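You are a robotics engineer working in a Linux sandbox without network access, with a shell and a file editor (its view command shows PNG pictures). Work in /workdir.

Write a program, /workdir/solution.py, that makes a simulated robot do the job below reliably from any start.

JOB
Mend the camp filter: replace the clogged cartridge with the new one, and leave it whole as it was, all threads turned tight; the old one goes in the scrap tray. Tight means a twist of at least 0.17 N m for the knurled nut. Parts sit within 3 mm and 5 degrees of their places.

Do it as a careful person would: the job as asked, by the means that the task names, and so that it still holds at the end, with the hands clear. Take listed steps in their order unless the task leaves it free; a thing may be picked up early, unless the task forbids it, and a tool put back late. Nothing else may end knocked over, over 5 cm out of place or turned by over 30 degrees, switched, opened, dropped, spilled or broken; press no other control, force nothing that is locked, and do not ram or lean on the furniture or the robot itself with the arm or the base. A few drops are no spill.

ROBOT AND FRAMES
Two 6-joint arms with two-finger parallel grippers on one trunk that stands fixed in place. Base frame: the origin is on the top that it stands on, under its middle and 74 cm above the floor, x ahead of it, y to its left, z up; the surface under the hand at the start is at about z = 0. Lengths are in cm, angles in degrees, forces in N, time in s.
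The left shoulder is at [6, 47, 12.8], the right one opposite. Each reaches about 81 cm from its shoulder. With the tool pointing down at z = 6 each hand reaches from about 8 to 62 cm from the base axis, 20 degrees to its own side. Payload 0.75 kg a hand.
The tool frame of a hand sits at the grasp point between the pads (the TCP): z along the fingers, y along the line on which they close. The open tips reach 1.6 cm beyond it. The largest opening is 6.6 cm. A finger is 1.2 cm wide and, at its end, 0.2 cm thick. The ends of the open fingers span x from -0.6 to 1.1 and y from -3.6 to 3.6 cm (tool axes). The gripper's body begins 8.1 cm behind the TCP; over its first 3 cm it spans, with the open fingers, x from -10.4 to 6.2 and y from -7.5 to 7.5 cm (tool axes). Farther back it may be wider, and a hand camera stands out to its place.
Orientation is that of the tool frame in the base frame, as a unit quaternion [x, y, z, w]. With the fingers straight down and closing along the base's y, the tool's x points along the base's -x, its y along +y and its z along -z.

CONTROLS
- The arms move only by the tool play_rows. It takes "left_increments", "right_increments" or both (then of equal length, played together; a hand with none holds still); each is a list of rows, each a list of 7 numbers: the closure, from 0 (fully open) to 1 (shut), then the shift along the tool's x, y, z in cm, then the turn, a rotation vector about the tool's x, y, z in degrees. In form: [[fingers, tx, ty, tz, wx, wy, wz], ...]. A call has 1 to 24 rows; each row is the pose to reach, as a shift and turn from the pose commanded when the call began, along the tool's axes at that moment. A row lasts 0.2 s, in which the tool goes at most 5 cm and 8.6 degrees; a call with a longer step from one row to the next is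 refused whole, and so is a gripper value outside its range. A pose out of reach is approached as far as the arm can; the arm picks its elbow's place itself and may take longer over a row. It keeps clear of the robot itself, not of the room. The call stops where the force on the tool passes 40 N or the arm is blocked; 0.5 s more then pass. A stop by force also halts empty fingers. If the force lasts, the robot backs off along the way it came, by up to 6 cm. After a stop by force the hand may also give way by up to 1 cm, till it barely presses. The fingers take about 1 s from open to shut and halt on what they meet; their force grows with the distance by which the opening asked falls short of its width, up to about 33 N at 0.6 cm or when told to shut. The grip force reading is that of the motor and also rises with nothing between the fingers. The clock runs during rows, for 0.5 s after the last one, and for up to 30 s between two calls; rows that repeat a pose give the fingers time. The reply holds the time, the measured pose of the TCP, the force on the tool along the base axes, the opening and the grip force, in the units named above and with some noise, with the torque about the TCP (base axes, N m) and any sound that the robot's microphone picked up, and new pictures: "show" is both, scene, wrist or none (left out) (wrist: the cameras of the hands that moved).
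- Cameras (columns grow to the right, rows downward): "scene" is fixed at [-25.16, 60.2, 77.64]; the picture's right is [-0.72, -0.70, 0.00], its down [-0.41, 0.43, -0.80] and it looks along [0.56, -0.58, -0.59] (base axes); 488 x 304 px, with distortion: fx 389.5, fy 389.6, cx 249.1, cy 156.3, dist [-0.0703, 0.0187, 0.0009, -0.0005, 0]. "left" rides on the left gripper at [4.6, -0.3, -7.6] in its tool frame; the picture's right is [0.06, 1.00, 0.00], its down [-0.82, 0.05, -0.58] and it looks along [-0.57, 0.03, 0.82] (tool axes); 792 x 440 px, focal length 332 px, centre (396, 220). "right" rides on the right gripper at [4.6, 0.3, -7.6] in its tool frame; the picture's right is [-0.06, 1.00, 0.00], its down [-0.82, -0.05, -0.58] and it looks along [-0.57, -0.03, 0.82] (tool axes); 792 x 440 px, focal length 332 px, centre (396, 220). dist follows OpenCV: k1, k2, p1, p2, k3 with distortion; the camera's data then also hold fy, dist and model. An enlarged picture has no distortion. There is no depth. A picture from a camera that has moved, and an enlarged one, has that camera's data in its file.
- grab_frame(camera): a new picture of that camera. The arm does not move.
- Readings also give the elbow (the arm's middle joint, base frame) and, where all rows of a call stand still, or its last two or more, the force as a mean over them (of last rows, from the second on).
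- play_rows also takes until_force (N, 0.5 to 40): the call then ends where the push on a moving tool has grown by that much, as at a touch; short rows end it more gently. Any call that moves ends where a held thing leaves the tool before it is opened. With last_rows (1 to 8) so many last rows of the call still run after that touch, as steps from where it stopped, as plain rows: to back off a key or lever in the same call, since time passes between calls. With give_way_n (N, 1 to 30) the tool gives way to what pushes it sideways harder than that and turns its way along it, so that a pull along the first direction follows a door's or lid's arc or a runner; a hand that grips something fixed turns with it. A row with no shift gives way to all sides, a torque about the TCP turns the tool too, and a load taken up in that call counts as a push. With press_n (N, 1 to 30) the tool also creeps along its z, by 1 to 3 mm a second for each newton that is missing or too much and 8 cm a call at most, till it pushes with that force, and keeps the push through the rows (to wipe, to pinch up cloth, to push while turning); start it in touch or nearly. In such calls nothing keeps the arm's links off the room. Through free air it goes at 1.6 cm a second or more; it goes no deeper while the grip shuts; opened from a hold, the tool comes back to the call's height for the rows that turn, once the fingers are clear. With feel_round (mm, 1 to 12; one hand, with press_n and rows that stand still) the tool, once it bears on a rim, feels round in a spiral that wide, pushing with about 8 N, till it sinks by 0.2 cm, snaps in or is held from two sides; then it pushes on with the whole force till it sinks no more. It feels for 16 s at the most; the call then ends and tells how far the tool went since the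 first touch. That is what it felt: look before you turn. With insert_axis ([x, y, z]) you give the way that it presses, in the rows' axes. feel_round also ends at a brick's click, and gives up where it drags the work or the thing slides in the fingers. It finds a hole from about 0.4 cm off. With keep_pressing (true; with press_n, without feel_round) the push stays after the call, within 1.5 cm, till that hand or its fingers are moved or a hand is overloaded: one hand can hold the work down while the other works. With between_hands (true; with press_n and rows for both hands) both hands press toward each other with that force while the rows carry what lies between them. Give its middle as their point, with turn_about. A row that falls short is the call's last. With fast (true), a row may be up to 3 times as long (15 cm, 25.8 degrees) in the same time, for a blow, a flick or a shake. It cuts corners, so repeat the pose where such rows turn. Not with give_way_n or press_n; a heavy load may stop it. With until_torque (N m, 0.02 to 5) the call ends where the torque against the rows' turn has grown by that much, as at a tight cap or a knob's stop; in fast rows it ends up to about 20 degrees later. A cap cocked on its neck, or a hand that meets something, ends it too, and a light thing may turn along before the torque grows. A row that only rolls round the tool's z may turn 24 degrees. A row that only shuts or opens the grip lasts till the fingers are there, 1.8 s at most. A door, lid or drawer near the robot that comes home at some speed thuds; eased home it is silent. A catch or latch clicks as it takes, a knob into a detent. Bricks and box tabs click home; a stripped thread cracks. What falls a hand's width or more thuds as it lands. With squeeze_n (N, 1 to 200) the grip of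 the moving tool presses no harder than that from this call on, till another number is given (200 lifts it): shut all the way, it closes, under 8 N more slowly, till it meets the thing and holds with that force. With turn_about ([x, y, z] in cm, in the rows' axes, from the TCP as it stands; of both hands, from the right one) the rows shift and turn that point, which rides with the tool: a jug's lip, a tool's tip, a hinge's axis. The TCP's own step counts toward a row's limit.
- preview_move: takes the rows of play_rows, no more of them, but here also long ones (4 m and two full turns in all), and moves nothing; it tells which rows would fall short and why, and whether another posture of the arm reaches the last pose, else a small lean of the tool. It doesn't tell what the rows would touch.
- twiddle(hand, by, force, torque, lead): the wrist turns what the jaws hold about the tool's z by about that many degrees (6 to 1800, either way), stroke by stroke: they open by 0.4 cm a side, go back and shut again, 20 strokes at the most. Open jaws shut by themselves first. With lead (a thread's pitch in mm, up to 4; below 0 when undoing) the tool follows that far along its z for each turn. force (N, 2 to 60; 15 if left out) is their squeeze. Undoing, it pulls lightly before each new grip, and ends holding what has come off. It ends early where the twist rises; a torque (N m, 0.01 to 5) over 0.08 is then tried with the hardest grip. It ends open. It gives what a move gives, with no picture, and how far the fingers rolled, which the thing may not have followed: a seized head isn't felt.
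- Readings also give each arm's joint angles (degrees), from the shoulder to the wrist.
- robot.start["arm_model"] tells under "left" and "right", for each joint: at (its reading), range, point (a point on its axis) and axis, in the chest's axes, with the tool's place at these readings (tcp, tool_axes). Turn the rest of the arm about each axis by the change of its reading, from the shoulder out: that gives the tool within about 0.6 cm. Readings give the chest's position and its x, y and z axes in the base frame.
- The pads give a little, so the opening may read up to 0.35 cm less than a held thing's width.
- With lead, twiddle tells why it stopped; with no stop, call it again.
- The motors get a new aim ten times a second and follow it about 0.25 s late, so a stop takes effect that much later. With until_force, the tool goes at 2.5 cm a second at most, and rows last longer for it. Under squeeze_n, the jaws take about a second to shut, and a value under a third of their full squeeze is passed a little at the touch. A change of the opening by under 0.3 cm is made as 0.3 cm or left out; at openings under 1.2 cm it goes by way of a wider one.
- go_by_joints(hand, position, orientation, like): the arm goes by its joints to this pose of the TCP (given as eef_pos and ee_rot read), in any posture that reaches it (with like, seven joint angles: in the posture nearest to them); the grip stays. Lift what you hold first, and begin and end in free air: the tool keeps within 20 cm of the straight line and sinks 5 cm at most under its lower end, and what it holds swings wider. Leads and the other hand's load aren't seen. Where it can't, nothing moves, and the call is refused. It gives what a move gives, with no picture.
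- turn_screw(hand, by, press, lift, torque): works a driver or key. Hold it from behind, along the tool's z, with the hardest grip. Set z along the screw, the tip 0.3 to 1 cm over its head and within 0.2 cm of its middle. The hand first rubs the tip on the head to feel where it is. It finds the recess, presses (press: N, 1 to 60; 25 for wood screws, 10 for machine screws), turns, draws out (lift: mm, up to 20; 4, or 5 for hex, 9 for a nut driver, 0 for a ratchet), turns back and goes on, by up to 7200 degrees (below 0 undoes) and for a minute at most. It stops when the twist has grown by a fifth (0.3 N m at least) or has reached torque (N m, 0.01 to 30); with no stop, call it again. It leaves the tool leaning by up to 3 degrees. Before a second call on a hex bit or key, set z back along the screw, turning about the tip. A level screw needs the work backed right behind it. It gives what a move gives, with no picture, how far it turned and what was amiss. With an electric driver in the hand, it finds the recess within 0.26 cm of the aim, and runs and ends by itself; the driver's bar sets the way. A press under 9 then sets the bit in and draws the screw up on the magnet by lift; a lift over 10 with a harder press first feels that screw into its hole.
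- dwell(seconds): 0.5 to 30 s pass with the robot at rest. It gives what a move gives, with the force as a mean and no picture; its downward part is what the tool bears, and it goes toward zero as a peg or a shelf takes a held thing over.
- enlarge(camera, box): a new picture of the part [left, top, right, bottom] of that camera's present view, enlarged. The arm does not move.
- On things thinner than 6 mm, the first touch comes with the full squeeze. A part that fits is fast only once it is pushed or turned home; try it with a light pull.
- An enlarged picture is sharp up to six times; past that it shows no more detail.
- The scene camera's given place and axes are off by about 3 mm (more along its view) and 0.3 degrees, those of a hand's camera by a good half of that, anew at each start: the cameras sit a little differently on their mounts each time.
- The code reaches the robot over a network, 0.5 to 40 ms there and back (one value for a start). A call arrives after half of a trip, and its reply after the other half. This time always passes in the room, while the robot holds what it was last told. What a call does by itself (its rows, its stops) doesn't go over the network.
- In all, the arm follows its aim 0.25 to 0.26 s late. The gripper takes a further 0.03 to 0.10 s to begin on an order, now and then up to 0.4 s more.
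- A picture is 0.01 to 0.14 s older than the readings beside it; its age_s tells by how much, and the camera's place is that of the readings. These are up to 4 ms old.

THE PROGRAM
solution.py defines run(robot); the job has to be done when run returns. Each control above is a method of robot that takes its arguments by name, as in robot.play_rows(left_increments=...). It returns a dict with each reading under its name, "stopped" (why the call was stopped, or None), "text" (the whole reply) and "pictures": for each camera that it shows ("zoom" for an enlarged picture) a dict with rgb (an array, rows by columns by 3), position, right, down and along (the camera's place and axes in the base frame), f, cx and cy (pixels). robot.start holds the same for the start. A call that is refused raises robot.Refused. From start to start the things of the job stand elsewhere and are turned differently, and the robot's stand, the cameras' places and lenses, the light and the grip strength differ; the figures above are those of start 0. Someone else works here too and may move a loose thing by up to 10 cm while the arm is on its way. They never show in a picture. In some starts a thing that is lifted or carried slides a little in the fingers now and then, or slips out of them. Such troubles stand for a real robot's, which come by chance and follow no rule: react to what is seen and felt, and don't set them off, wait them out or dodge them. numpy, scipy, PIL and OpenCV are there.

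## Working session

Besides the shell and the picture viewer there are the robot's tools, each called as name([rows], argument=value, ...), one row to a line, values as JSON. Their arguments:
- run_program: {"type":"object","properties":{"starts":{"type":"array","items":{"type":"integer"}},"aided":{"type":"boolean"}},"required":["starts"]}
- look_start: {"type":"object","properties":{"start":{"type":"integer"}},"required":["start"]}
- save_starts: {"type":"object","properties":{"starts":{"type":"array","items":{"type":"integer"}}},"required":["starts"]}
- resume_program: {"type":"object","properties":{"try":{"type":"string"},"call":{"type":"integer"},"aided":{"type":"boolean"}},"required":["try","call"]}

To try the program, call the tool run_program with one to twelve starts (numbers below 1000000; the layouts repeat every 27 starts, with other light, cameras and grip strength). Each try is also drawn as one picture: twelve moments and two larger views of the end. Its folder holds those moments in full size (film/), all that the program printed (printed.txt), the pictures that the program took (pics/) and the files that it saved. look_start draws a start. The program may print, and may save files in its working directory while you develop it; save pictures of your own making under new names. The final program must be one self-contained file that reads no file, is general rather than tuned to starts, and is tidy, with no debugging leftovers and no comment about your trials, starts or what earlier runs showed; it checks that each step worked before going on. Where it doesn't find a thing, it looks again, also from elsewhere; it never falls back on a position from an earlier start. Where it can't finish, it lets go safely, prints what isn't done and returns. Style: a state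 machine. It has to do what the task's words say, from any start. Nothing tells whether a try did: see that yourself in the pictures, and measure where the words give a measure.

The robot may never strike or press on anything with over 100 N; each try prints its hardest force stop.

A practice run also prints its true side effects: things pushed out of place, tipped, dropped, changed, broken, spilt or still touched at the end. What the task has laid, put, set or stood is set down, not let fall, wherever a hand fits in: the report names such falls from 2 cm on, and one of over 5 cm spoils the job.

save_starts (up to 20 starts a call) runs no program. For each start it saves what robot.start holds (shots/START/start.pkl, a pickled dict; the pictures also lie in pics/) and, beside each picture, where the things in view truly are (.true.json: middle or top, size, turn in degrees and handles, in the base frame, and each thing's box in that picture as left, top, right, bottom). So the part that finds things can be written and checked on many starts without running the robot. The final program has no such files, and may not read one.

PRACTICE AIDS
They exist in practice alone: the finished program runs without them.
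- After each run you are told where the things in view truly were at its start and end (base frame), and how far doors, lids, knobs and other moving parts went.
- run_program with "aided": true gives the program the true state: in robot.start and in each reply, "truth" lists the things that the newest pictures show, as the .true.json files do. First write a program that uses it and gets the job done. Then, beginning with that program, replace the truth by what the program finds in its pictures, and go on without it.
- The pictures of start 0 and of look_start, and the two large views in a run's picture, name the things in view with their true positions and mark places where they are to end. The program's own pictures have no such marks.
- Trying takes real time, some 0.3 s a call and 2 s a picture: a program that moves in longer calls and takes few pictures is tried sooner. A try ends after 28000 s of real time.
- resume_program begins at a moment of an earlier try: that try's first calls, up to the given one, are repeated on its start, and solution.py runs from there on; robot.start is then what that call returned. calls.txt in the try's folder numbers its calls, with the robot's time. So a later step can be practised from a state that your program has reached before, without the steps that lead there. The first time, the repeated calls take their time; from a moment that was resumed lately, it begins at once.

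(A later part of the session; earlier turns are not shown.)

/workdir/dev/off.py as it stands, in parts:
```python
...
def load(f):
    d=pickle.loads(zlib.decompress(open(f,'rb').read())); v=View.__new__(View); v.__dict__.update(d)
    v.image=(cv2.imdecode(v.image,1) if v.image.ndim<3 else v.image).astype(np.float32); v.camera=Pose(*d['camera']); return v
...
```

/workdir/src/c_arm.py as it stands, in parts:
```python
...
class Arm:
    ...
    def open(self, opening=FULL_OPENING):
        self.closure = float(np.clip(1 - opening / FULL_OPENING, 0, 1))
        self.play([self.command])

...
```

run_program(starts=[320,321,322,323,324,325,326,327,328,329,330,331])

```text
start 320: the program ran to its end; ended at 1160 s after 912 calls; force stops 0; side effects: none; picture: runs/050_start320/film.png
truly, at the start (base frame, cm): new cartridge middle [23.3, -17.7, 4.3], turned -155.0 degrees; carbon block middle [27.0, 0.0, 13.2], turned -90.0 degrees; strainer disc middle [27.0, 0.0, 14.5], turned -90.0 degrees; filter dome middle [27.0, 0.0, 10.0], turned -90.0 degrees; yoke bar middle [27.0, 0.0, 17.5], turned -90.0 degrees; knurled nut middle [27.0, 5.2, 18.8], turned -90.0 degrees; knurled nut middle [27.0, -5.2, 18.8], turned -90.0 degrees; clogged cartridge middle [27.0, 0.0, 8.1], turned -90.0 degrees; scrap top [28.0, 27.0, 0.4], turned -90.0 degrees; filter base middle [27.0, 0.0, 9.4], turned -90.0 degrees; scrap tray middle [28.0, 27.0, 1.3], turned -90.0 degrees; filter leaflet middle [56.1, 29.8, 13.3], turned -83.0 degrees
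truly, at the end (base frame, cm): new cartridge middle [27.6, 0.1, 8.1], turned -120.0 degrees; carbon block middle [27.6, 0.1, 13.2], turned -91.0 degrees; strainer disc middle [27.6, 0.0, 14.5], turned -91.0 degrees; filter dome middle [27.5, 0.0, 10.0], turned -91.0 degrees; yoke bar middle [27.6, 0.0, 17.5], turned -91.0 degrees; knurled nut middle [27.7, 5.2, 18.9], turned 139.0 degrees; knurled nut middle [27.5, -5.2, 18.8], turned 51.0 degrees; clogged cartridge middle [28.0, 26.7, 4.7], turned -15.0 degrees; scrap tray middle [28.0, 27.0, 1.3], turned -90.0 degrees; filter leaflet middle [56.1, 29.8, 13.3], turned -83.0 degrees
Setback: the yoke is not seen in the hand
Setback: the yoke did not stay where it was put

start 321: the program ran to its end; ended at 1077 s after 835 calls; force stops 0; side effects: none; picture: runs/050_start321/film.png
truly, at the start (base frame, cm): new cartridge middle [16.2, -9.1, 4.3], turned 71.0 degrees; seal ring middle [32.0, -5.0, 11.2], turned -90.0 degrees; carbon block middle [32.0, -5.0, 13.2], turned -90.0 degrees; strainer disc middle [32.0, -5.0, 14.5], turned -90.0 degrees; filter dome middle [32.0, -5.0, 10.0], turned -90.0 degrees; yoke bar middle [32.0, -5.0, 17.5], turned -90.0 degrees; knurled nut middle [32.0, 0.2, 18.8], turned -90.0 degrees; knurled nut middle [32.0, -10.2, 18.8], turned -90.0 degrees; clogged cartridge middle [32.0, -5.0, 8.1], turned -90.0 degrees; scrap top [33.0, 22.0, 0.4], turned -90.0 degrees; filter base middle [32.0, -5.0, 9.4], turned -90.0 degrees; scrap tray middle [33.0, 22.0, 1.3], turned -90.0 degrees; filter leaflet middle [57.5, 27.7, 13.3], turned -74.0 degrees
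truly, at the end (base frame, cm): new cartridge middle [32.1, -4.6, 8.1], turned 53.0 degrees; carbon block middle [32.1, -4.6, 13.2], turned -90.0 degrees; strainer disc middle [32.1, -4.6, 14.5], turned -90.0 degrees; filter dome middle [32.1, -4.6, 10.0], turned -91.0 degrees; yoke bar middle [32.2, -4.6, 17.5], turned -90.0 degrees; knurled nut middle [32.1, 0.6, 18.9], turned 175.0 degrees; knurled nut middle [32.1, -9.8, 18.8], turned 77.0 degrees; clogged cartridge middle [32.9, 22.1, 4.7], turned -36.0 degrees; scrap top [33.0, 22.0, 0.4], turned -90.0 degrees; scrap tray middle [33.0, 22.0, 1.3], turned -90.0 degrees; filter leaflet middle [57.5, 27.7, 13.3], turned -74.0 degrees

start 322: the program ran to its end; ended at 1127 s after 877 calls; force stops 0; side effects: none; picture: runs/050_start322/film.png
truly, at the start (base frame, cm): new cartridge middle [32.1, -14.6, 4.3], turned 177.0 degrees; carbon block middle [27.0, 5.0, 13.2], turned -90.0 degrees; strainer disc middle [27.0, 5.0, 14.5], turned -90.0 degrees; filter dome middle [27.0, 5.0, 10.0], turned -90.0 degrees; yoke bar middle [27.0, 5.0, 17.5], turned -90.0 degrees; knurled nut middle [27.0, 10.2, 18.8], turned -90.0 degrees; knurled nut middle [27.0, -0.2, 18.8], turned -90.0 degrees; clogged cartridge middle [27.0, 5.0, 8.1], turned -90.0 degrees; scrap top [28.0, 32.0, 0.4], turned -90.0 degrees; filter base middle [27.0, 5.0, 9.4], turned -90.0 degrees; scrap tray middle [28.0, 32.0, 1.3], turned -90.0 degrees; filter leaflet middle [53.3, 34.8, 13.3], turned -106.0 degrees
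truly, at the end (base frame, cm): new cartridge middle [27.9, 5.1, 8.1], turned -179.0 degrees; carbon block middle [28.0, 5.1, 13.2], turned -91.0 degrees; strainer disc middle [28.0, 5.0, 14.5], turned -91.0 degrees; filter dome middle [27.9, 5.0, 10.0], turned -92.0 degrees; yoke bar middle [27.9, 5.2, 17.5], turned -92.0 degrees; knurled nut middle [28.0, 10.4, 18.9], turned 173.0 degrees; knurled nut middle [27.8, 0.0, 18.8], turned 73.0 degrees; clogged cartridge middle [27.9, 32.1, 4.7], turned 141.0 degrees; scrap top [28.0, 32.0, 0.4], turned -90.0 degrees; scrap tray middle [28.0, 32.0, 1.3], turned -90.0 degrees; filter leaflet middle [53.3, 34.8, 13.3], turned -106.0 degrees
Setback: the right arm was stopped: stopped in row 6 (right hand): the held thing left the tool; the commanded pose is now the measured one

start 323: the program ran to its end; ended at 1196 s after 912 calls; force stops 0; side effects: none; picture: runs/050_start323/film.png
truly, at the start (base frame, cm): new cartridge middle [24.1, -17.2, 4.3], turned 161.0 degrees; carbon block middle [37.0, -10.0, 13.2], turned -90.0 degrees; strainer disc middle [37.0, -10.0, 14.5], turned -90.0 degrees; filter dome middle [37.0, -10.0, 10.0], turned -90.0 degrees; yoke bar middle [37.0, -10.0, 17.5], turned -90.0 degrees; knurled nut middle [37.0, -4.8, 18.8], turned -90.0 degrees; knurled nut middle [37.0, -15.2, 18.8], turned -90.0 degrees; clogged cartridge middle [37.0, -10.0, 8.1], turned -90.0 degrees; scrap top [38.0, 17.0, 0.4], turned -90.0 degrees; filter base middle [37.0, -10.0, 9.4], turned -90.0 degrees; scrap tray middle [38.0, 17.0, 1.3], turned -90.0 degrees
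truly, at the end (base frame, cm): new cartridge middle [37.2, -10.4, 8.1], turned 36.0 degrees; carbon block middle [37.2, -10.5, 13.2], turned -132.0 degrees; strainer disc middle [37.2, -10.5, 14.5], turned -131.0 degrees; filter dome middle [37.3, -10.4, 10.0], turned -93.0 degrees; yoke bar middle [37.2, -10.2, 17.5], turned -92.0 degrees; knurled nut middle [37.3, -5.1, 18.9], turned 155.0 degrees; knurled nut middle [37.1, -15.5, 18.8], turned 54.0 degrees; clogged cartridge middle [37.6, 16.8, 4.7], turned -58.0 degrees; scrap top [38.0, 17.0, 0.4], turned -90.0 degrees; scrap tray middle [38.0, 17.0, 1.3], turned -90.0 degrees

start 324: the program ran to its end; ended at 1066 s after 794 calls; force stops 0; side effects: none; picture: runs/050_start324/film.png
truly, at the start (base frame, cm): new cartridge middle [27.3, -34.5, 4.3], turned -44.0 degrees; carbon block middle [22.0, -10.0, 13.2], turned -90.0 degrees; strainer disc middle [22.0, -10.0, 14.5], turned -90.0 degrees; filter dome middle [22.0, -10.0, 10.0], turned -90.0 degrees; yoke bar middle [22.0, -10.0, 17.5], turned -90.0 degrees; knurled nut middle [22.0, -4.8, 18.8], turned -90.0 degrees; knurled nut middle [22.0, -15.2, 18.8], turned -90.0 degrees; clogged cartridge middle [22.0, -10.0, 8.1], turned -90.0 degrees; scrap top [23.0, 17.0, 0.4], turned -90.0 degrees; scrap tray middle [23.0, 17.0, 1.3], turned -90.0 degrees
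truly, at the end (base frame, cm): new cartridge middle [22.0, -10.3, 8.1], turned -18.0 degrees; seal ring middle [22.0, -10.3, 11.2], turned -60.0 degrees; carbon block middle [21.9, -10.4, 13.2], turned -91.0 degrees; strainer disc middle [21.9, -10.4, 14.5], turned -90.0 degrees; filter dome middle [22.0, -10.4, 10.0], turned -91.0 degrees; yoke bar middle [22.0, -10.2, 17.5], turned -91.0 degrees; knurled nut middle [22.1, -5.0, 18.9], turned 169.0 degrees; knurled nut middle [21.9, -15.4, 18.8], turned 99.0 degrees; clogged cartridge middle [23.5, 17.1, 4.7], turned -27.0 degrees; scrap top [23.0, 17.0, 0.4], turned -90.0 degrees; scrap tray middle [23.0, 17.0, 1.3], turned -90.0 degrees

start 325: the program ran to its end; ended at 1064 s after 803 calls; force stops 0; side effects: none; picture: runs/050_start325/film.png
truly, at the start (base frame, cm): new cartridge middle [30.4, -37.2, 4.3], turned 25.0 degrees; carbon block middle [22.0, -10.0, 13.2], turned -90.0 degrees; strainer disc middle [22.0, -10.0, 14.5], turned -90.0 degrees; filter dome middle [22.0, -10.0, 10.0], turned -90.0 degrees; yoke bar middle [22.0, -10.0, 17.5], turned -90.0 degrees; knurled nut middle [22.0, -4.8, 18.8], turned -90.0 degrees; knurled nut middle [22.0, -15.2, 18.8], turned -90.0 degrees; clogged cartridge middle [22.0, -10.0, 8.1], turned -90.0 degrees; scrap top [23.0, 17.0, 0.4], turned -90.0 degrees; filter base middle [22.0, -10.0, 9.4], turned -90.0 degrees; filter leaflet middle [46.9, 18.0, 13.3], turned -72.0 degrees; scrap tray middle [23.0, 17.0, 1.3], turned -90.0 degrees
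truly, at the end (base frame, cm): new cartridge middle [21.6, -9.7, 8.1], turned 57.0 degrees; seal ring middle [21.7, -9.7, 11.2], turned -113.0 degrees; carbon block middle [21.7, -9.7, 13.2], turned -95.0 degrees; strainer disc middle [21.7, -9.8, 14.5], turned -92.0 degrees; filter dome middle [21.5, -9.8, 10.0], turned -93.0 degrees; yoke bar middle [21.6, -9.8, 17.5], turned -94.0 degrees; knurled nut middle [21.9, -4.6, 18.9], turned 179.0 degrees; knurled nut middle [21.3, -15.0, 18.8], turned 104.0 degrees; clogged cartridge middle [22.9, 17.0, 4.7], turned -66.0 degrees; scrap top [23.1, 16.9, 0.4], turned -90.0 degrees; filter leaflet middle [46.9, 18.0, 13.3], turned -72.0 degrees; scrap tray middle [23.1, 16.9, 1.3], turned -90.0 degrees

start 326: the program ran to its end; ended at 1125 s after 844 calls; force stops 0; side effects: none; picture: runs/050_start326/film.png
truly, at the start (base frame, cm): new cartridge middle [32.2, -15.5, 4.3], turned -122.0 degrees; carbon block middle [32.0, 5.0, 13.2], turned -90.0 degrees; strainer disc middle [32.0, 5.0, 14.5], turned -90.0 degrees; filter dome middle [32.0, 5.0, 10.0], turned -90.0 degrees; yoke bar middle [32.0, 5.0, 17.5], turned -90.0 degrees; knurled nut middle [32.0, 10.2, 18.8], turned -90.0 degrees; knurled nut middle [32.0, -0.2, 18.8], turned -90.0 degrees; clogged cartridge middle [32.0, 5.0, 8.1], turned -90.0 degrees; scrap top [33.0, 32.0, 0.4], turned -90.0 degrees; filter base middle [32.0, 5.0, 9.4], turned -90.0 degrees; scrap tray middle [33.0, 32.0, 1.3], turned -90.0 degrees; filter leaflet middle [57.4, 27.6, 13.3], turned -84.0 degrees
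truly, at the end (base frame, cm): new cartridge middle [33.1, 4.8, 8.1], turned -93.0 degrees; carbon block middle [33.1, 4.8, 13.2], turned -91.0 degrees; strainer disc middle [33.1, 4.8, 14.5], turned -91.0 degrees; filter dome middle [33.1, 4.8, 10.0], turned -91.0 degrees; yoke bar middle [33.2, 4.8, 17.5], turned -90.0 degrees; knurled nut middle [33.2, 10.0, 18.9], turned 166.0 degrees; knurled nut middle [33.1, -0.4, 18.8], turned 71.0 degrees; clogged cartridge middle [32.9, 32.0, 4.7], turned -46.0 degrees; scrap top [33.0, 32.0, 0.4], turned -90.0 degrees; scrap tray middle [33.0, 32.0, 1.3], turned -90.0 degrees; filter leaflet middle [57.4, 27.6, 13.3], turned -84.0 degrees

start 327: the program ran to its end; ended at 1151 s after 893 calls; force stops 0; side effects: none; picture: runs/050_start327/film.png
truly, at the start (base frame, cm): new cartridge middle [31.0, -32.4, 4.3], turned -147.0 degrees; carbon block middle [27.0, -5.0, 13.2], turned -90.0 degrees; strainer disc middle [27.0, -5.0, 14.5], turned -90.0 degrees; filter dome middle [27.0, -5.0, 10.0], turned -90.0 degrees; yoke bar middle [27.0, -5.0, 17.5], turned -90.0 degrees; knurled nut middle [27.0, 0.2, 18.8], turned -90.0 degrees; knurled nut middle [27.0, -10.2, 18.8], turned -90.0 degrees; clogged cartridge middle [27.0, -5.0, 8.1], turned -90.0 degrees; scrap top [28.0, 22.0, 0.4], turned -90.0 degrees; filter base middle [27.0, -5.0, 9.4], turned -90.0 degrees; scrap tray middle [28.0, 22.0, 1.3], turned -90.0 degrees
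truly, at the end (base frame, cm): new cartridge middle [27.2, -4.8, 8.1], turned -123.0 degrees; carbon block middle [27.2, -4.8, 13.2], turned -90.0 degrees; strainer disc middle [27.2, -4.9, 14.5], turned -92.0 degrees; filter dome middle [27.2, -5.0, 10.0], turned -91.0 degrees; yoke bar middle [27.3, -4.8, 17.5], turned -91.0 degrees; knurled nut middle [27.3, 0.3, 18.9], turned 166.0 degrees; knurled nut middle [27.1, -10.0, 18.8], turned 74.0 degrees; clogged cartridge middle [28.3, 22.1, 4.7], turned -21.0 degrees; scrap top [28.0, 22.0, 0.4], turned -90.0 degrees; scrap tray middle [28.0, 22.0, 1.3], turned -90.0 degrees

start 328: the program ran to its end; ended at 1153 s after 863 calls; force stops 0; side effects: none; picture: runs/050_start328/film.png
truly, at the start (base frame, cm): new cartridge middle [15.3, -13.3, 4.3], turned -98.0 degrees; carbon block middle [22.0, 5.0, 13.2], turned -90.0 degrees; strainer disc middle [22.0, 5.0, 14.5], turned -90.0 degrees; filter dome middle [22.0, 5.0, 10.0], turned -90.0 degrees; yoke bar middle [22.0, 5.0, 17.5], turned -90.0 degrees; knurled nut middle [22.0, 10.2, 18.8], turned -90.0 degrees; knurled nut middle [22.0, -0.2, 18.8], turned -90.0 degrees; clogged cartridge middle [22.0, 5.0, 8.1], turned -90.0 degrees; scrap top [23.0, 32.0, 0.4], turned -90.0 degrees; filter leaflet middle [48.8, 31.4, 13.3], turned -84.0 degrees; scrap tray middle [23.0, 32.0, 1.3], turned -90.0 degrees; filter base middle [22.0, 5.0, 9.4], turned -90.0 degrees
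truly, at the end (base frame, cm): new cartridge middle [23.3, 5.3, 8.1], turned -53.0 degrees; carbon block middle [23.3, 5.3, 13.2], turned -7.0 degrees; strainer disc middle [23.3, 5.4, 14.5], turned -7.0 degrees; filter dome middle [23.2, 5.3, 10.0], turned -91.0 degrees; yoke bar middle [23.3, 5.2, 17.5], turned -91.0 degrees; knurled nut middle [23.4, 10.5, 18.9], turned 163.0 degrees; knurled nut middle [23.2, 0.1, 18.8], turned 86.0 degrees; clogged cartridge middle [22.8, 32.2, 4.7], turned -159.0 degrees; scrap top [23.0, 32.0, 0.4], turned -90.0 degrees; filter leaflet middle [48.8, 31.4, 13.3], turned -84.0 degrees; scrap tray middle [23.0, 32.0, 1.3], turned -90.0 degrees

start 329: the program ran to its end; ended at 1070 s after 833 calls; force stops 0; side effects: none; picture: runs/050_start329/film.png
truly, at the start (base frame, cm): new cartridge middle [39.6, -26.6, 4.3], turned 10.0 degrees; carbon block middle [37.0, -10.0, 13.2], turned -90.0 degrees; strainer disc middle [37.0, -10.0, 14.5], turned -90.0 degrees; filter dome middle [37.0, -10.0, 10.0], turned -90.0 degrees; yoke bar middle [37.0, -10.0, 17.5], turned -90.0 degrees; knurled nut middle [37.0, -4.8, 18.8], turned -90.0 degrees; knurled nut middle [37.0, -15.2, 18.8], turned -90.0 degrees; clogged cartridge middle [37.0, -10.0, 8.1], turned -90.0 degrees; scrap top [38.0, 17.0, 0.4], turned -90.0 degrees; filter base middle [37.0, -10.0, 9.4], turned -90.0 degrees; scrap tray middle [38.0, 17.0, 1.3], turned -90.0 degrees
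truly, at the end (base frame, cm): new cartridge middle [36.6, -10.3, 8.1], turned 98.0 degrees; carbon block middle [36.6, -10.3, 13.2], turned -90.0 degrees; strainer disc middle [36.6, -10.3, 14.5], turned -90.0 degrees; filter dome middle [36.6, -10.3, 10.0], turned -91.0 degrees; yoke bar middle [36.7, -10.3, 17.5], turned -90.0 degrees; knurled nut middle [36.8, -5.1, 18.9], turned 152.0 degrees; knurled nut middle [36.6, -15.5, 18.8], turned 57.0 degrees; clogged cartridge middle [37.8, 17.2, 4.7], turned -55.0 degrees; scrap top [38.0, 17.0, 0.4], turned -90.0 degrees; scrap tray middle [38.0, 17.0, 1.3], turned -90.0 degrees

start 330: the program ran to its end; ended at 1128 s after 880 calls; force stops 0; side effects: none; picture: runs/050_start330/film.png
truly, at the start (base frame, cm): new cartridge middle [30.4, -24.0, 4.3], turned -118.0 degrees; carbon block middle [37.0, -5.0, 13.2], turned -90.0 degrees; strainer disc middle [37.0, -5.0, 14.5], turned -90.0 degrees; filter dome middle [37.0, -5.0, 10.0], turned -90.0 degrees; yoke bar middle [37.0, -5.0, 17.5], turned -90.0 degrees; knurled nut middle [37.0, 0.2, 18.8], turned -90.0 degrees; knurled nut middle [37.0, -10.2, 18.8], turned -90.0 degrees; clogged cartridge middle [37.0, -5.0, 8.1], turned -90.0 degrees; scrap top [38.0, 22.0, 0.4], turned -90.0 degrees; filter base middle [37.0, -5.0, 9.4], turned -90.0 degrees; scrap tray middle [38.0, 22.0, 1.3], turned -90.0 degrees; filter leaflet middle [62.4, 24.2, 13.3], turned -76.0 degrees
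truly, at the end (base frame, cm): new cartridge middle [37.8, -5.2, 8.1], turned -86.0 degrees; carbon block middle [37.9, -5.2, 13.2], turned -91.0 degrees; strainer disc middle [37.9, -5.2, 14.5], turned -91.0 degrees; filter dome middle [37.8, -5.2, 10.0], turned -92.0 degrees; yoke bar middle [37.8, -5.1, 17.5], turned -92.0 degrees; knurled nut middle [37.9, 0.1, 18.9], turned -177.0 degrees; knurled nut middle [37.7, -10.3, 18.8], turned 67.0 degrees; clogged cartridge middle [37.9, 22.3, 4.7], turned -41.0 degrees; scrap top [38.0, 22.0, 0.4], turned -90.0 degrees; scrap tray middle [38.0, 22.0, 1.3], turned -90.0 degrees

start 331: the program ran to its end; ended at 1125 s after 858 calls; force stops 0; side effects: none; picture: runs/050_start331/film.png
truly, at the start (base frame, cm): new cartridge middle [44.2, -12.5, 4.3], turned 148.0 degrees; carbon block middle [32.0, 0.0, 13.2], turned -90.0 degrees; strainer disc middle [32.0, 0.0, 14.5], turned -90.0 degrees; filter dome middle [32.0, 0.0, 10.0], turned -90.0 degrees; yoke bar middle [32.0, 0.0, 17.5], turned -90.0 degrees; knurled nut middle [32.0, 5.2, 18.8], turned -90.0 degrees; knurled nut middle [32.0, -5.2, 18.8], turned -90.0 degrees; clogged cartridge middle [32.0, 0.0, 8.1], turned -90.0 degrees; scrap top [33.0, 27.0, 0.4], turned -90.0 degrees; filter base middle [32.0, 0.0, 9.4], turned -90.0 degrees; scrap tray middle [33.0, 27.0, 1.3], turned -90.0 degrees; filter leaflet middle [57.0, 30.4, 13.3], turned -86.0 degrees
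truly, at the end (base frame, cm): new cartridge middle [32.7, 0.3, 8.1], turned -179.0 degrees; carbon block middle [32.8, 0.3, 13.2], turned -111.0 degrees; strainer disc middle [32.8, 0.3, 14.5], turned -111.0 degrees; filter dome middle [32.6, 0.4, 10.0], turned -92.0 degrees; yoke bar middle [32.7, 0.5, 17.5], turned -90.0 degrees; knurled nut middle [32.7, 5.6, 18.9], turned -175.0 degrees; knurled nut middle [32.6, -4.8, 18.8], turned 32.0 degrees; clogged cartridge middle [33.1, 27.4, 4.7], turned -33.0 degrees; scrap top [33.0, 27.0, 0.4], turned -90.0 degrees; scrap tray middle [33.0, 27.0, 1.3], turned -90.0 degrees; filter leaflet middle [57.0, 30.4, 13.3], turned -86.0 degrees
```

```bash
cd /workdir && md5sum solution.py final_v2.py && ls runs/050_start320 runs/050_start320/film && for s in $(seq 320 331); do echo "-- $s: $(cat runs/050_start$s/printed.txt | tr '\n' '|')"; done; grep -n -i -E "stop|left the|thud|crack" runs/050_start32[02]/calls.txt | cut -c1-260 | head
```

```text
2489a623a1bae99f9d0504a1bd9d434c  solution.py
2489a623a1bae99f9d0504a1bd9d434c  final_v2.py
runs/050_start320:
calls.txt
film
film.png
pics
printed.txt
solution.py

runs/050_start320/film:
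00_0s.png
01_34s.png
02_82s.png
03_121s.png
04_189s.png
05_265s.png
06_406s.png
07_558s.png
08_687s.png
09_804s.png
10_995s.png
11_1160s.png
-- 320: Setback: the yoke is not seen in the hand|Setback: the yoke did not stay where it was put|
-- 321: 
-- 322: Setback: the right arm was stopped: stopped in row 6 (right hand): the held thing left the tool; the commanded pose is now the measured one|
-- 323: 
-- 324: 
-- 325: 
-- 326: 
-- 327: 
-- 328: 
-- 329: 
-- 330: 
-- 331: 
```

View /workdir/runs/050_start320/film.png

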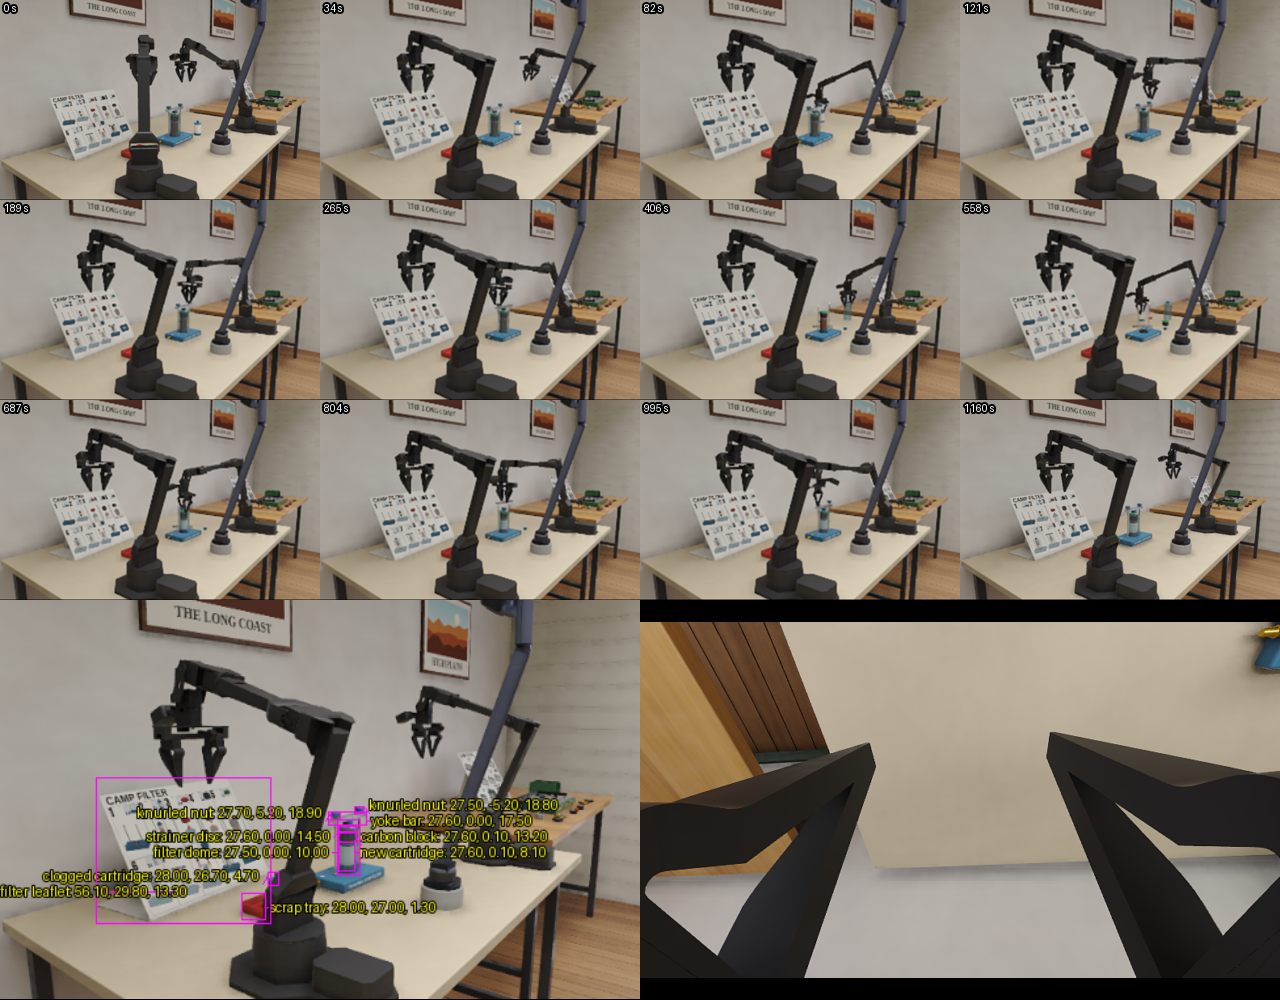

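View /workdir/runs/050_start322/film.png

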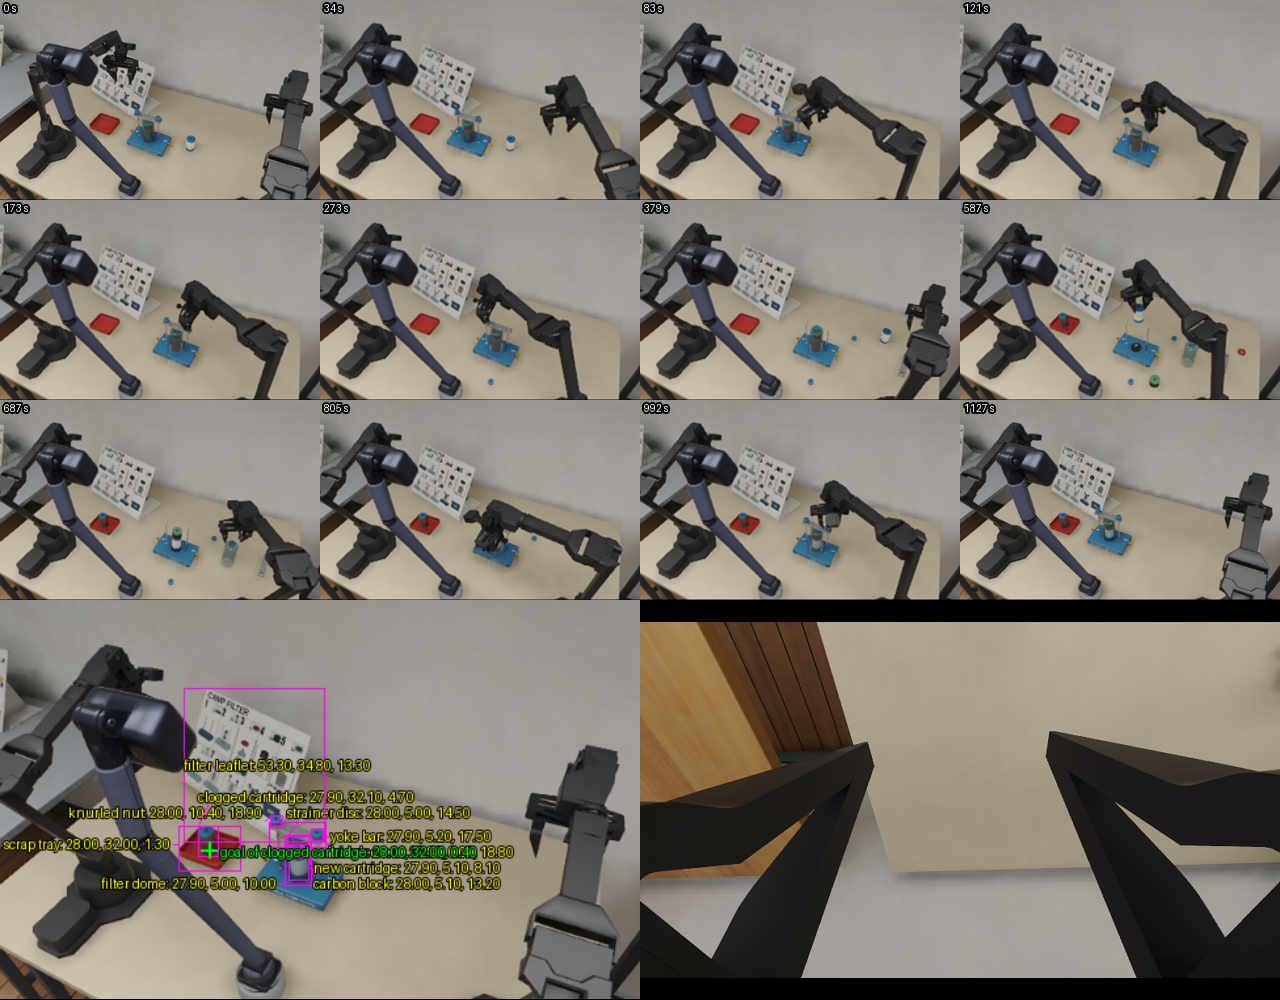

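```bash
cd /workdir && head -5 runs/050_start320/calls.txt | cut -c1-200; ls runs/050_start320/pics | wc -l; ls runs/050_start320/pics | head -8; ls runs/050_start320/pics | tail -4; ls runs/050_start322/pics | wc -l; grep -n go_by_joints runs/050_start320/calls.txt | cut -c1-60 | tr '\n' ';'; echo; grep -n go_by_joints runs/050_start322/calls.txt | cut -c1-60 | tr '\n' ';'; cat dev/lc.sh
```

```text
1 0.8 s go_by_joints
2 1.5 s play_rows
3 4.2 s play_rows
4 5.0 s go_by_joints
5 5.7 s play_rows
384
000_left.json
000_left.png
000_right.json
000_right.png
000_scene.json
000_scene.png
009_left.json
009_left.png
964_right.json
964_right.png
972_right.json
972_right.png
366
1:1 0.8 s go_by_joints;4:4 5.0 s go_by_joints;62:62 71.7 s go_by_joints;91:91 114.8 s go_by_joints;166:166 218.4 s go_by_joints;243:243 331.2 s go_by_joints;278:278 377.3 s go_by_joints;306:306 414.1 s go_by_joints;340:340 457.8 s go_by_joints;375:375 504.0 s go_by_joints;392:392 526.3 s go_by_joints;440:440 579.1 s go_by_joints;475:475 619.6 s go_by_joints;506:506 653.0 s go_by_joints;554:554 716.8 s go_by_joints;572:572 737.6 s go_by_joints;575:575 741.0 s go_by_joints;590:590 757.0 s go_by_joints;595:595 763.5 s go_by_joints;658:658 828.8 s go_by_joints;693:693 872.2 s go_by_joints;732:732 921.3 s go_by_joints;787:787 1002.9 s go_by_joints;840:840 1080.4 s go_by_joints;872:872 1109.3 s go_by_joints;898:898 1135.3 s go_by_joints;
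1:1 0.8 s go_by_joints;4:4 4.7 s go_by_joints;61:61 66.5 s go_by_joints;89:89 108.0 s go_by_joints;169:169 217.4 s go_by_joints;246:246 329.9 s go_by_joints;282:282 379.8 s go_by_joints;295:295 396.7 s go_by_joints;299:299 401.2 s go_by_joints;331:331 437.4 s go_by_joints;363:363 476.8 s go_by_joints;397:397 523.1 s go_by_joints;429:429 566.7 s go_by_joints;466:466 608.6 s go_by_joints;501:501 648.6 s go_by_joints;532:532 679.7 s go_by_joints;574:574 726.1 s go_by_joints;626:626 788.2 s go_by_joints;661:661 831.8 s go_by_joints;697:697 881.6 s go_by_joints;753:753 968.6 s go_by_joints;802:802 1045.4 s go_by_joints;834:834 1074.5 s go_by_joints;859:859 1096.3 s go_by_joints;#!/bin/sh
# lc.sh run fromcall tocall
awk -v a=$2 -v b=$3 '{n=substr($1,2)+0; if (n>=a && n<=b) print}' /workdir/runs/$1/log.txt | sed 's/ \[[-0-9. ]\{50,\}\]$//' | cut -c1-${W:-230}
```

```bash
cd /workdir && ls runs/050_start320/pics/*.png | xargs -n1 basename | tr '\n' ' ' | sed 's/_right.png//g; s/_left.png/L/g'; echo; echo; ls runs/050_start322/pics/*.png | xargs -n1 basename | tr '\n' ' ' | sed 's/_right.png//g; s/_left.png/L/g'; echo; cat runs/050_start320/pics/972_right.json; sed -n 555,600p runs/050_start320/calls.txt | tr '\n' ';'
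```

```text
000L 000 000_scene.png 009L 012L 014L 016L 019L 021L 023L 026L 028L 031L 034 037 039 041 044 046 048 051 053 056 060 064 067 071 078 086 090 095 097 112 117 120 122 125 127 129 137 146 155 163 172 180 188 200 207 213 216 224 232 239 248 258 265 273 285 291 297 299 303 308 315 321 329 333 337 345 351 353 357 362 369 374 376 382 387 394 400 402 407 411 418 424L 426L 430L 432L 436L 442L 446L 453L 457 461 463 468 470 473 475 483 486 490 495 497 501 503 506 508 519 522 527 531 533 537 539 542 544 551 554 559 563 567 571 573 576 578 586 601 604 608 613 615 619 621 632 639 652 655 658 660 662 663_zoom.png 665 669 671 675 677 680 683 686 688 696 708 711 715 719 721 726 728 732 734 737 751 755 757 761 763 768 770 777 791 794 802 811 818 827 835 848 851 859 866 873 883 891 903 906 936 939 957 962 964 972 

000L 000 000_scene.png 008L 010L 012L 015L 017L 019L 022L 024L 027L 029L 033 035 037 040 042 044 047 049 052 054 058 063 065 070 076 083 087 092 094 109 114 117 119 122 124 126 136 144 153 162 172 183 191 202 210 215 219 226 234 242 249 258 266 274 288 295 300 302 307 311 318 325 328 342 346 351 354 358 363 370 376 378 383 387 393 398 400 405 410 417 423 425 429 433 440 446L 448L 452L 454L 458L 462L 467L 474L 479 483 485 489 491 495 497 509 512 516 520 523 527 529 532 534 545 548 552 557 559 563 565 568 570 577 580 584 588 592 596 598 601 603 610 620 624 628 632 634 638 640 643 647 650 652 658 674 677 681 685 687 692 695 698 700 704 717 721 723 729 731 735 737 739 754 757 767 777 785 794 801 812 815 823 832 839 846 852 864 867 896 899 920 925 927 936 
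{"position": [19.11, -20.07, 33.28], "right": [-0.9085, 0.4148, 0.0512], "down": [0.3506, 0.6898, 0.6335], "along": [0.2274, 0.5935, -0.7721], "f": 332.2, "cx": 396.0, "cy": 220.0, "age_s": 0.049}555 718.9 s play_rows;556 719.0 s grab_frame;557 720.5 s play_rows;558 721.7 s play_rows;559 724.0 s play_rows;560 724.0 s grab_frame;561 725.8 s play_rows;562 725.9 s grab_frame;563 726.9 s play_rows;564 728.2 s play_rows;565 729.6 s play_rows;566 729.6 s grab_frame;567 732.8 s play_rows;568 732.8 s grab_frame;569 734.0 s play_rows;570 734.9 s play_rows;571 736.9 s play_rows;572 737.6 s go_by_joints;573 738.3 s play_rows;574 740.3 s play_rows;575 741.0 s go_by_joints;576 742.0 s play_rows;577 743.0 s play_rows;578 745.3 s play_rows;579 745.3 s grab_frame;580 747.4 s play_rows;581 748.5 s play_rows;582 749.6 s play_rows;583 750.3 s play_rows;584 751.3 s play_rows;585 752.8 s play_rows;586 752.8 s grab_frame;587 753.6 s play_rows;588 754.4 s play_rows;589 756.3 s play_rows;590 757.0 s go_by_joints;591 757.8 s play_rows;592 758.7 s play_rows;593 760.6 s play_rows;594 762.8 s play_rows;595 763.5 s go_by_joints;596 764.4 s play_rows;597 766.6 s play_rows;598 766.6 s grab_frame;599 767.6 s play_rows;600 769.5 s play_rows;
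```

```bash
cd /workdir && cat > /tmp/mont.py <<'EOF'
import sys, cv2, numpy as np
run, out, ids = sys.argv[1], sys.argv[2], sys.argv[3:]
ims=[]
for i in ids:
    im=cv2.imread(f'/workdir/runs/{run}/pics/{i}_right.png'); im=cv2.resize(im,(528,293),interpolation=cv2.INTER_AREA)
    cv2.putText(im,i,(5,20),0,0.7,(0,255,255),2); ims.append(im)
while len(ims)%3: ims.append(ims[0]*0)
cv2.imwrite(out,np.vstack([np.hstack(ims[k:k+3]) for k in range(0,len(ims),3)]))
EOF
python3 /tmp/mont.py 050_start320 /workdir/pics/m320.png 604 608 613 615 619 621 632 639 652 655 658 660
python3 /tmp/mont.py 050_start322 /workdir/pics/m322.png 300 302 307 311 318 325 328 342 346
```

```text
(no output)
```

View /workdir/pics/m320.png

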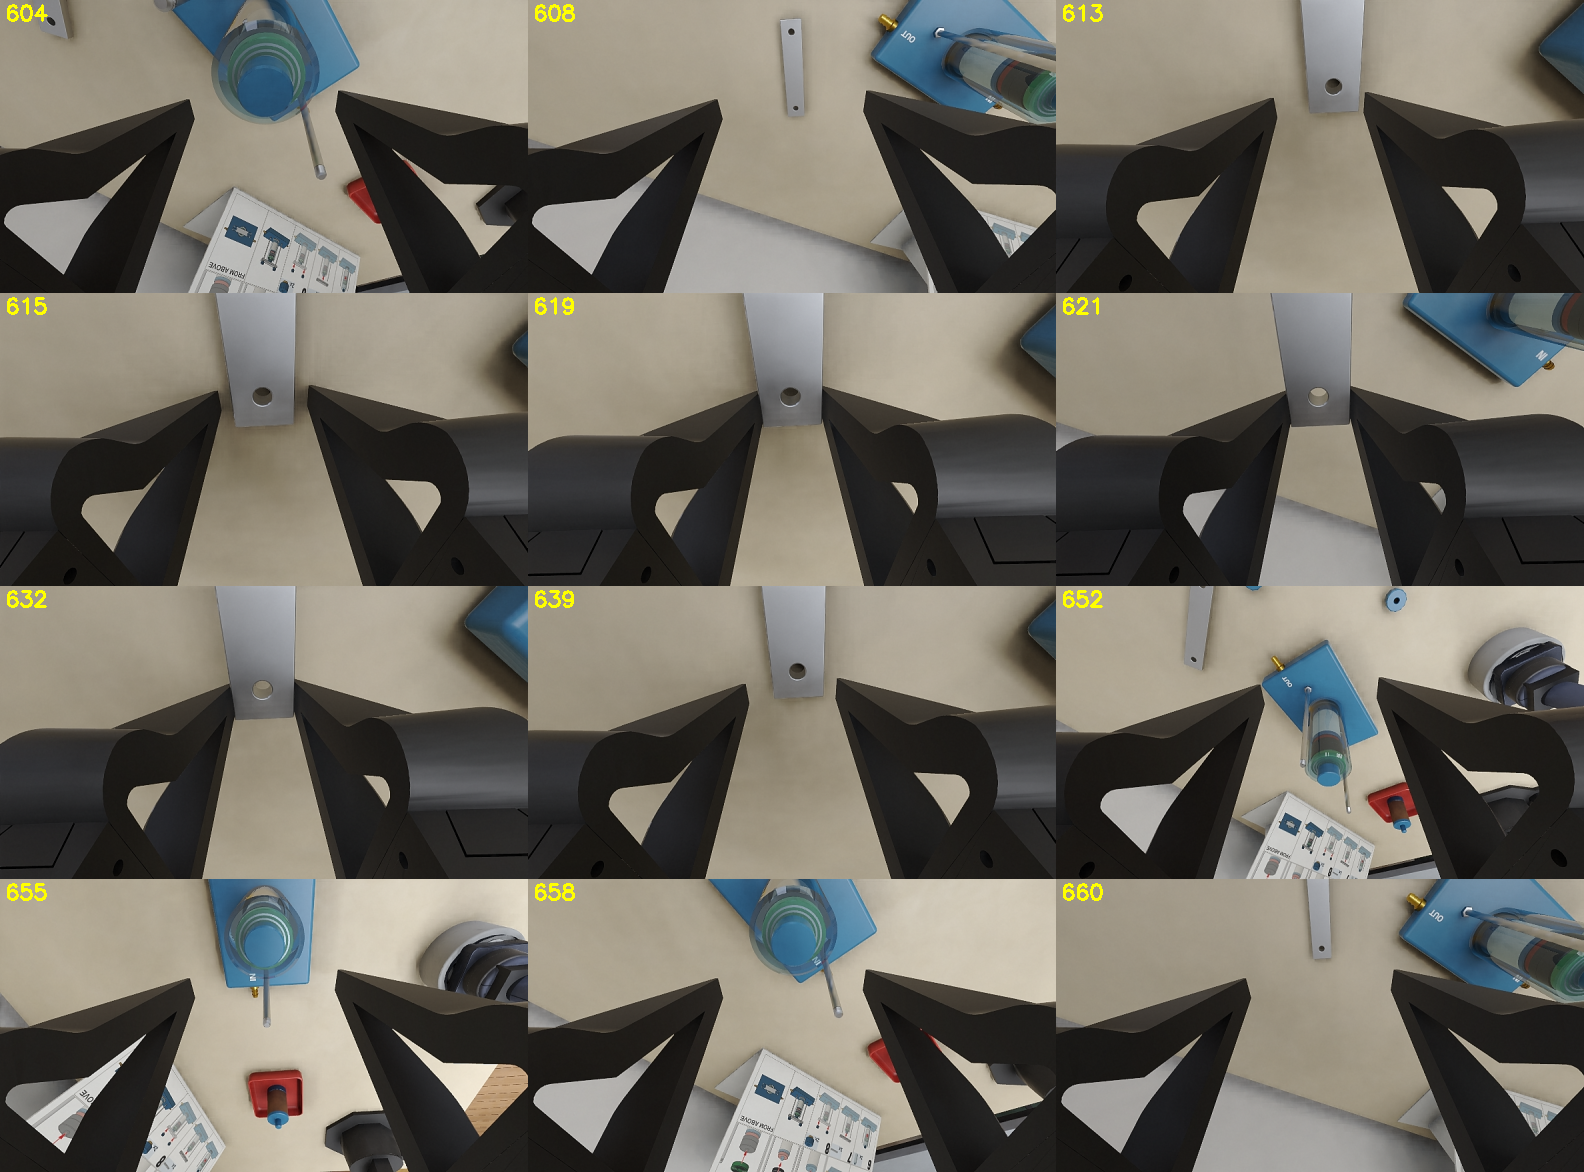

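View /workdir/pics/m322.png

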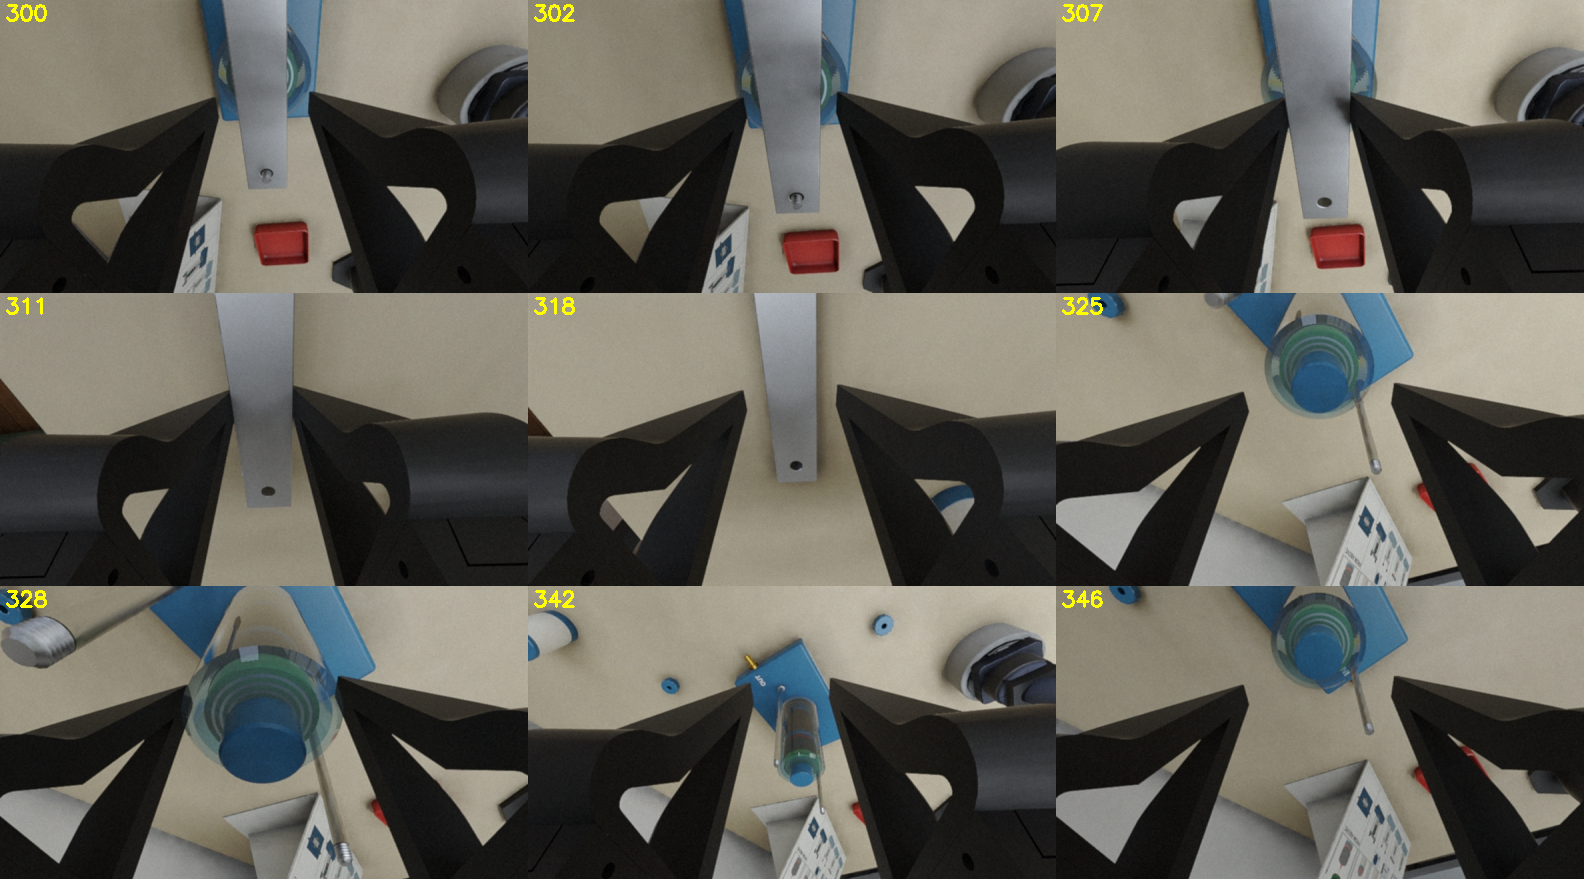

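```bash
cd /workdir && cat > /tmp/y.py <<'EOF'
import json, numpy as np
def lvl(i, px, z=1.0):
    c=json.load(open(f'/workdir/runs/050_start320/pics/{i}_right.json'))
    u,v=np.array(px)*1.5
    r=np.array(c['right'])*(u-c['cx'])/c['f']+np.array(c['down'])*(v-c['cy'])/c['f']+np.array(c['along'])
    p=np.array(c['position']); return np.round(p+r*(z-p[2])/r[2],1)[:2]
print('604 far hole', lvl('604',(52,21)))
print('608 near hole', lvl('608',(791-528,32)),'far hole', lvl('608',(795-528,108)))
print('613 hole', lvl('613',(1333-1056,86)))
print('615 hole', lvl('615',(262,396-293)))
print('639 hole', lvl('639',(797-528,671-586)))
print('660 hole', lvl('660',(1322-1056,948-879)))
EOF
python3 /tmp/y.py; ls runs/047_start208/v*.pkl | wc -l; grep -h -B1 -A6 "close_on r yoke" runs/047_start208/log.txt | cut -c1-200
```

```text
604 far hole [ 42.8 -22.5]
608 near hole [ 33.5 -28.4] far hole [ 41.8 -22.5]
613 hole [ 38.1 -26.4]
615 hole [ 38.2 -26.6]
639 hole [ 38.7 -27.2]
660 hole [ 37.1 -25.7]
176
[261 373s] take r yoke
[261 373s]  close_on r yoke 86.65 None
[266 381s]   filter r True 125/1.00 F [ 37.58 -14.52] 87.0 err [ 0.58 -0.02] -0.0 tilt 0 [-0.15  0.78 -0.96 -0.29 -0.37 -0.54  0.13  0.04 -0.08 -0.06  0.36 -0.06  0.49]
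[266 381s]   sees yoke True 231/0.94 [ 0.03 -0.02 16.91] tilt [-0. -0.] true [37.0, -14.5, 17.5] tilt 0 err [ 0.6   0.01 -0.09] yaw err 0.1
[268 383s]   filter r True 103/1.00 F [ 37.58 -14.52] 87.1 err [ 0.58 -0.02] 0.1 tilt 0 [-0.16  0.8  -0.96 -0.3  -0.39 -0.53  0.13  0.04 -0.08 -0.06  0.36 -0.06  0.54]
[268 383s]   sees yoke True 262/0.96 [ 0.1  -0.02 16.85] tilt [-0.   -0.01] true [37.0, -14.5, 17.5] tilt 0 err [ 0.61  0.08 -0.15] yaw err 0.3
[269 384s]   settled [ 0.06 -0.01  0.03] [ 0.22 -0.19 -0.01]
[270 385s]   shut 2.7 25.7 F [-7.1, -5.9, 0.2]
--
[546 727s]   sees yoke True 115/1.00 [ 46.06 -35.5   -0.36] tilt [-0.01 -0.  ] true [45.5, -35.2, 0.5] tilt 0 err [ 0.56 -0.3  -0.36] yaw err 0.2
[546 727s]  close_on r yoke 15.19 0.00
[550 732s]   sees yoke True 242/0.99 [ 46.26 -35.35  -0.41] tilt [-0.02 -0.01] true [45.5, -35.2, 0.5] tilt 0 err [ 0.76 -0.15 -0.41] yaw err 0.3
[552 733s]   sees yoke True 276/1.00 [ 46.27 -35.33  -0.34] tilt [-0.03 -0.01] true [45.5, -35.2, 0.5] tilt 0 err [ 0.77 -0.13 -0.34] yaw err 0.4
[553 735s]   settled [ 0.03 -0.02  0.08] [ 0.04 -0.05 -0.16]
[554 736s]   shut 2.51 25.2 F [-3.3, -0.5, 2.0]
[557 740s] fit yoke
[562 745s]  filter r None 17/1.00 F [ 37.61 -14.52] 87.2 err [ 0.61 -0.02] 0.2 tilt 0 [-0.21  0.65 -0.83 -0.27 -0.36 -0.16  0.13  0.04 -0.08 -0.06  0.36 -0.06  0.  ]
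```

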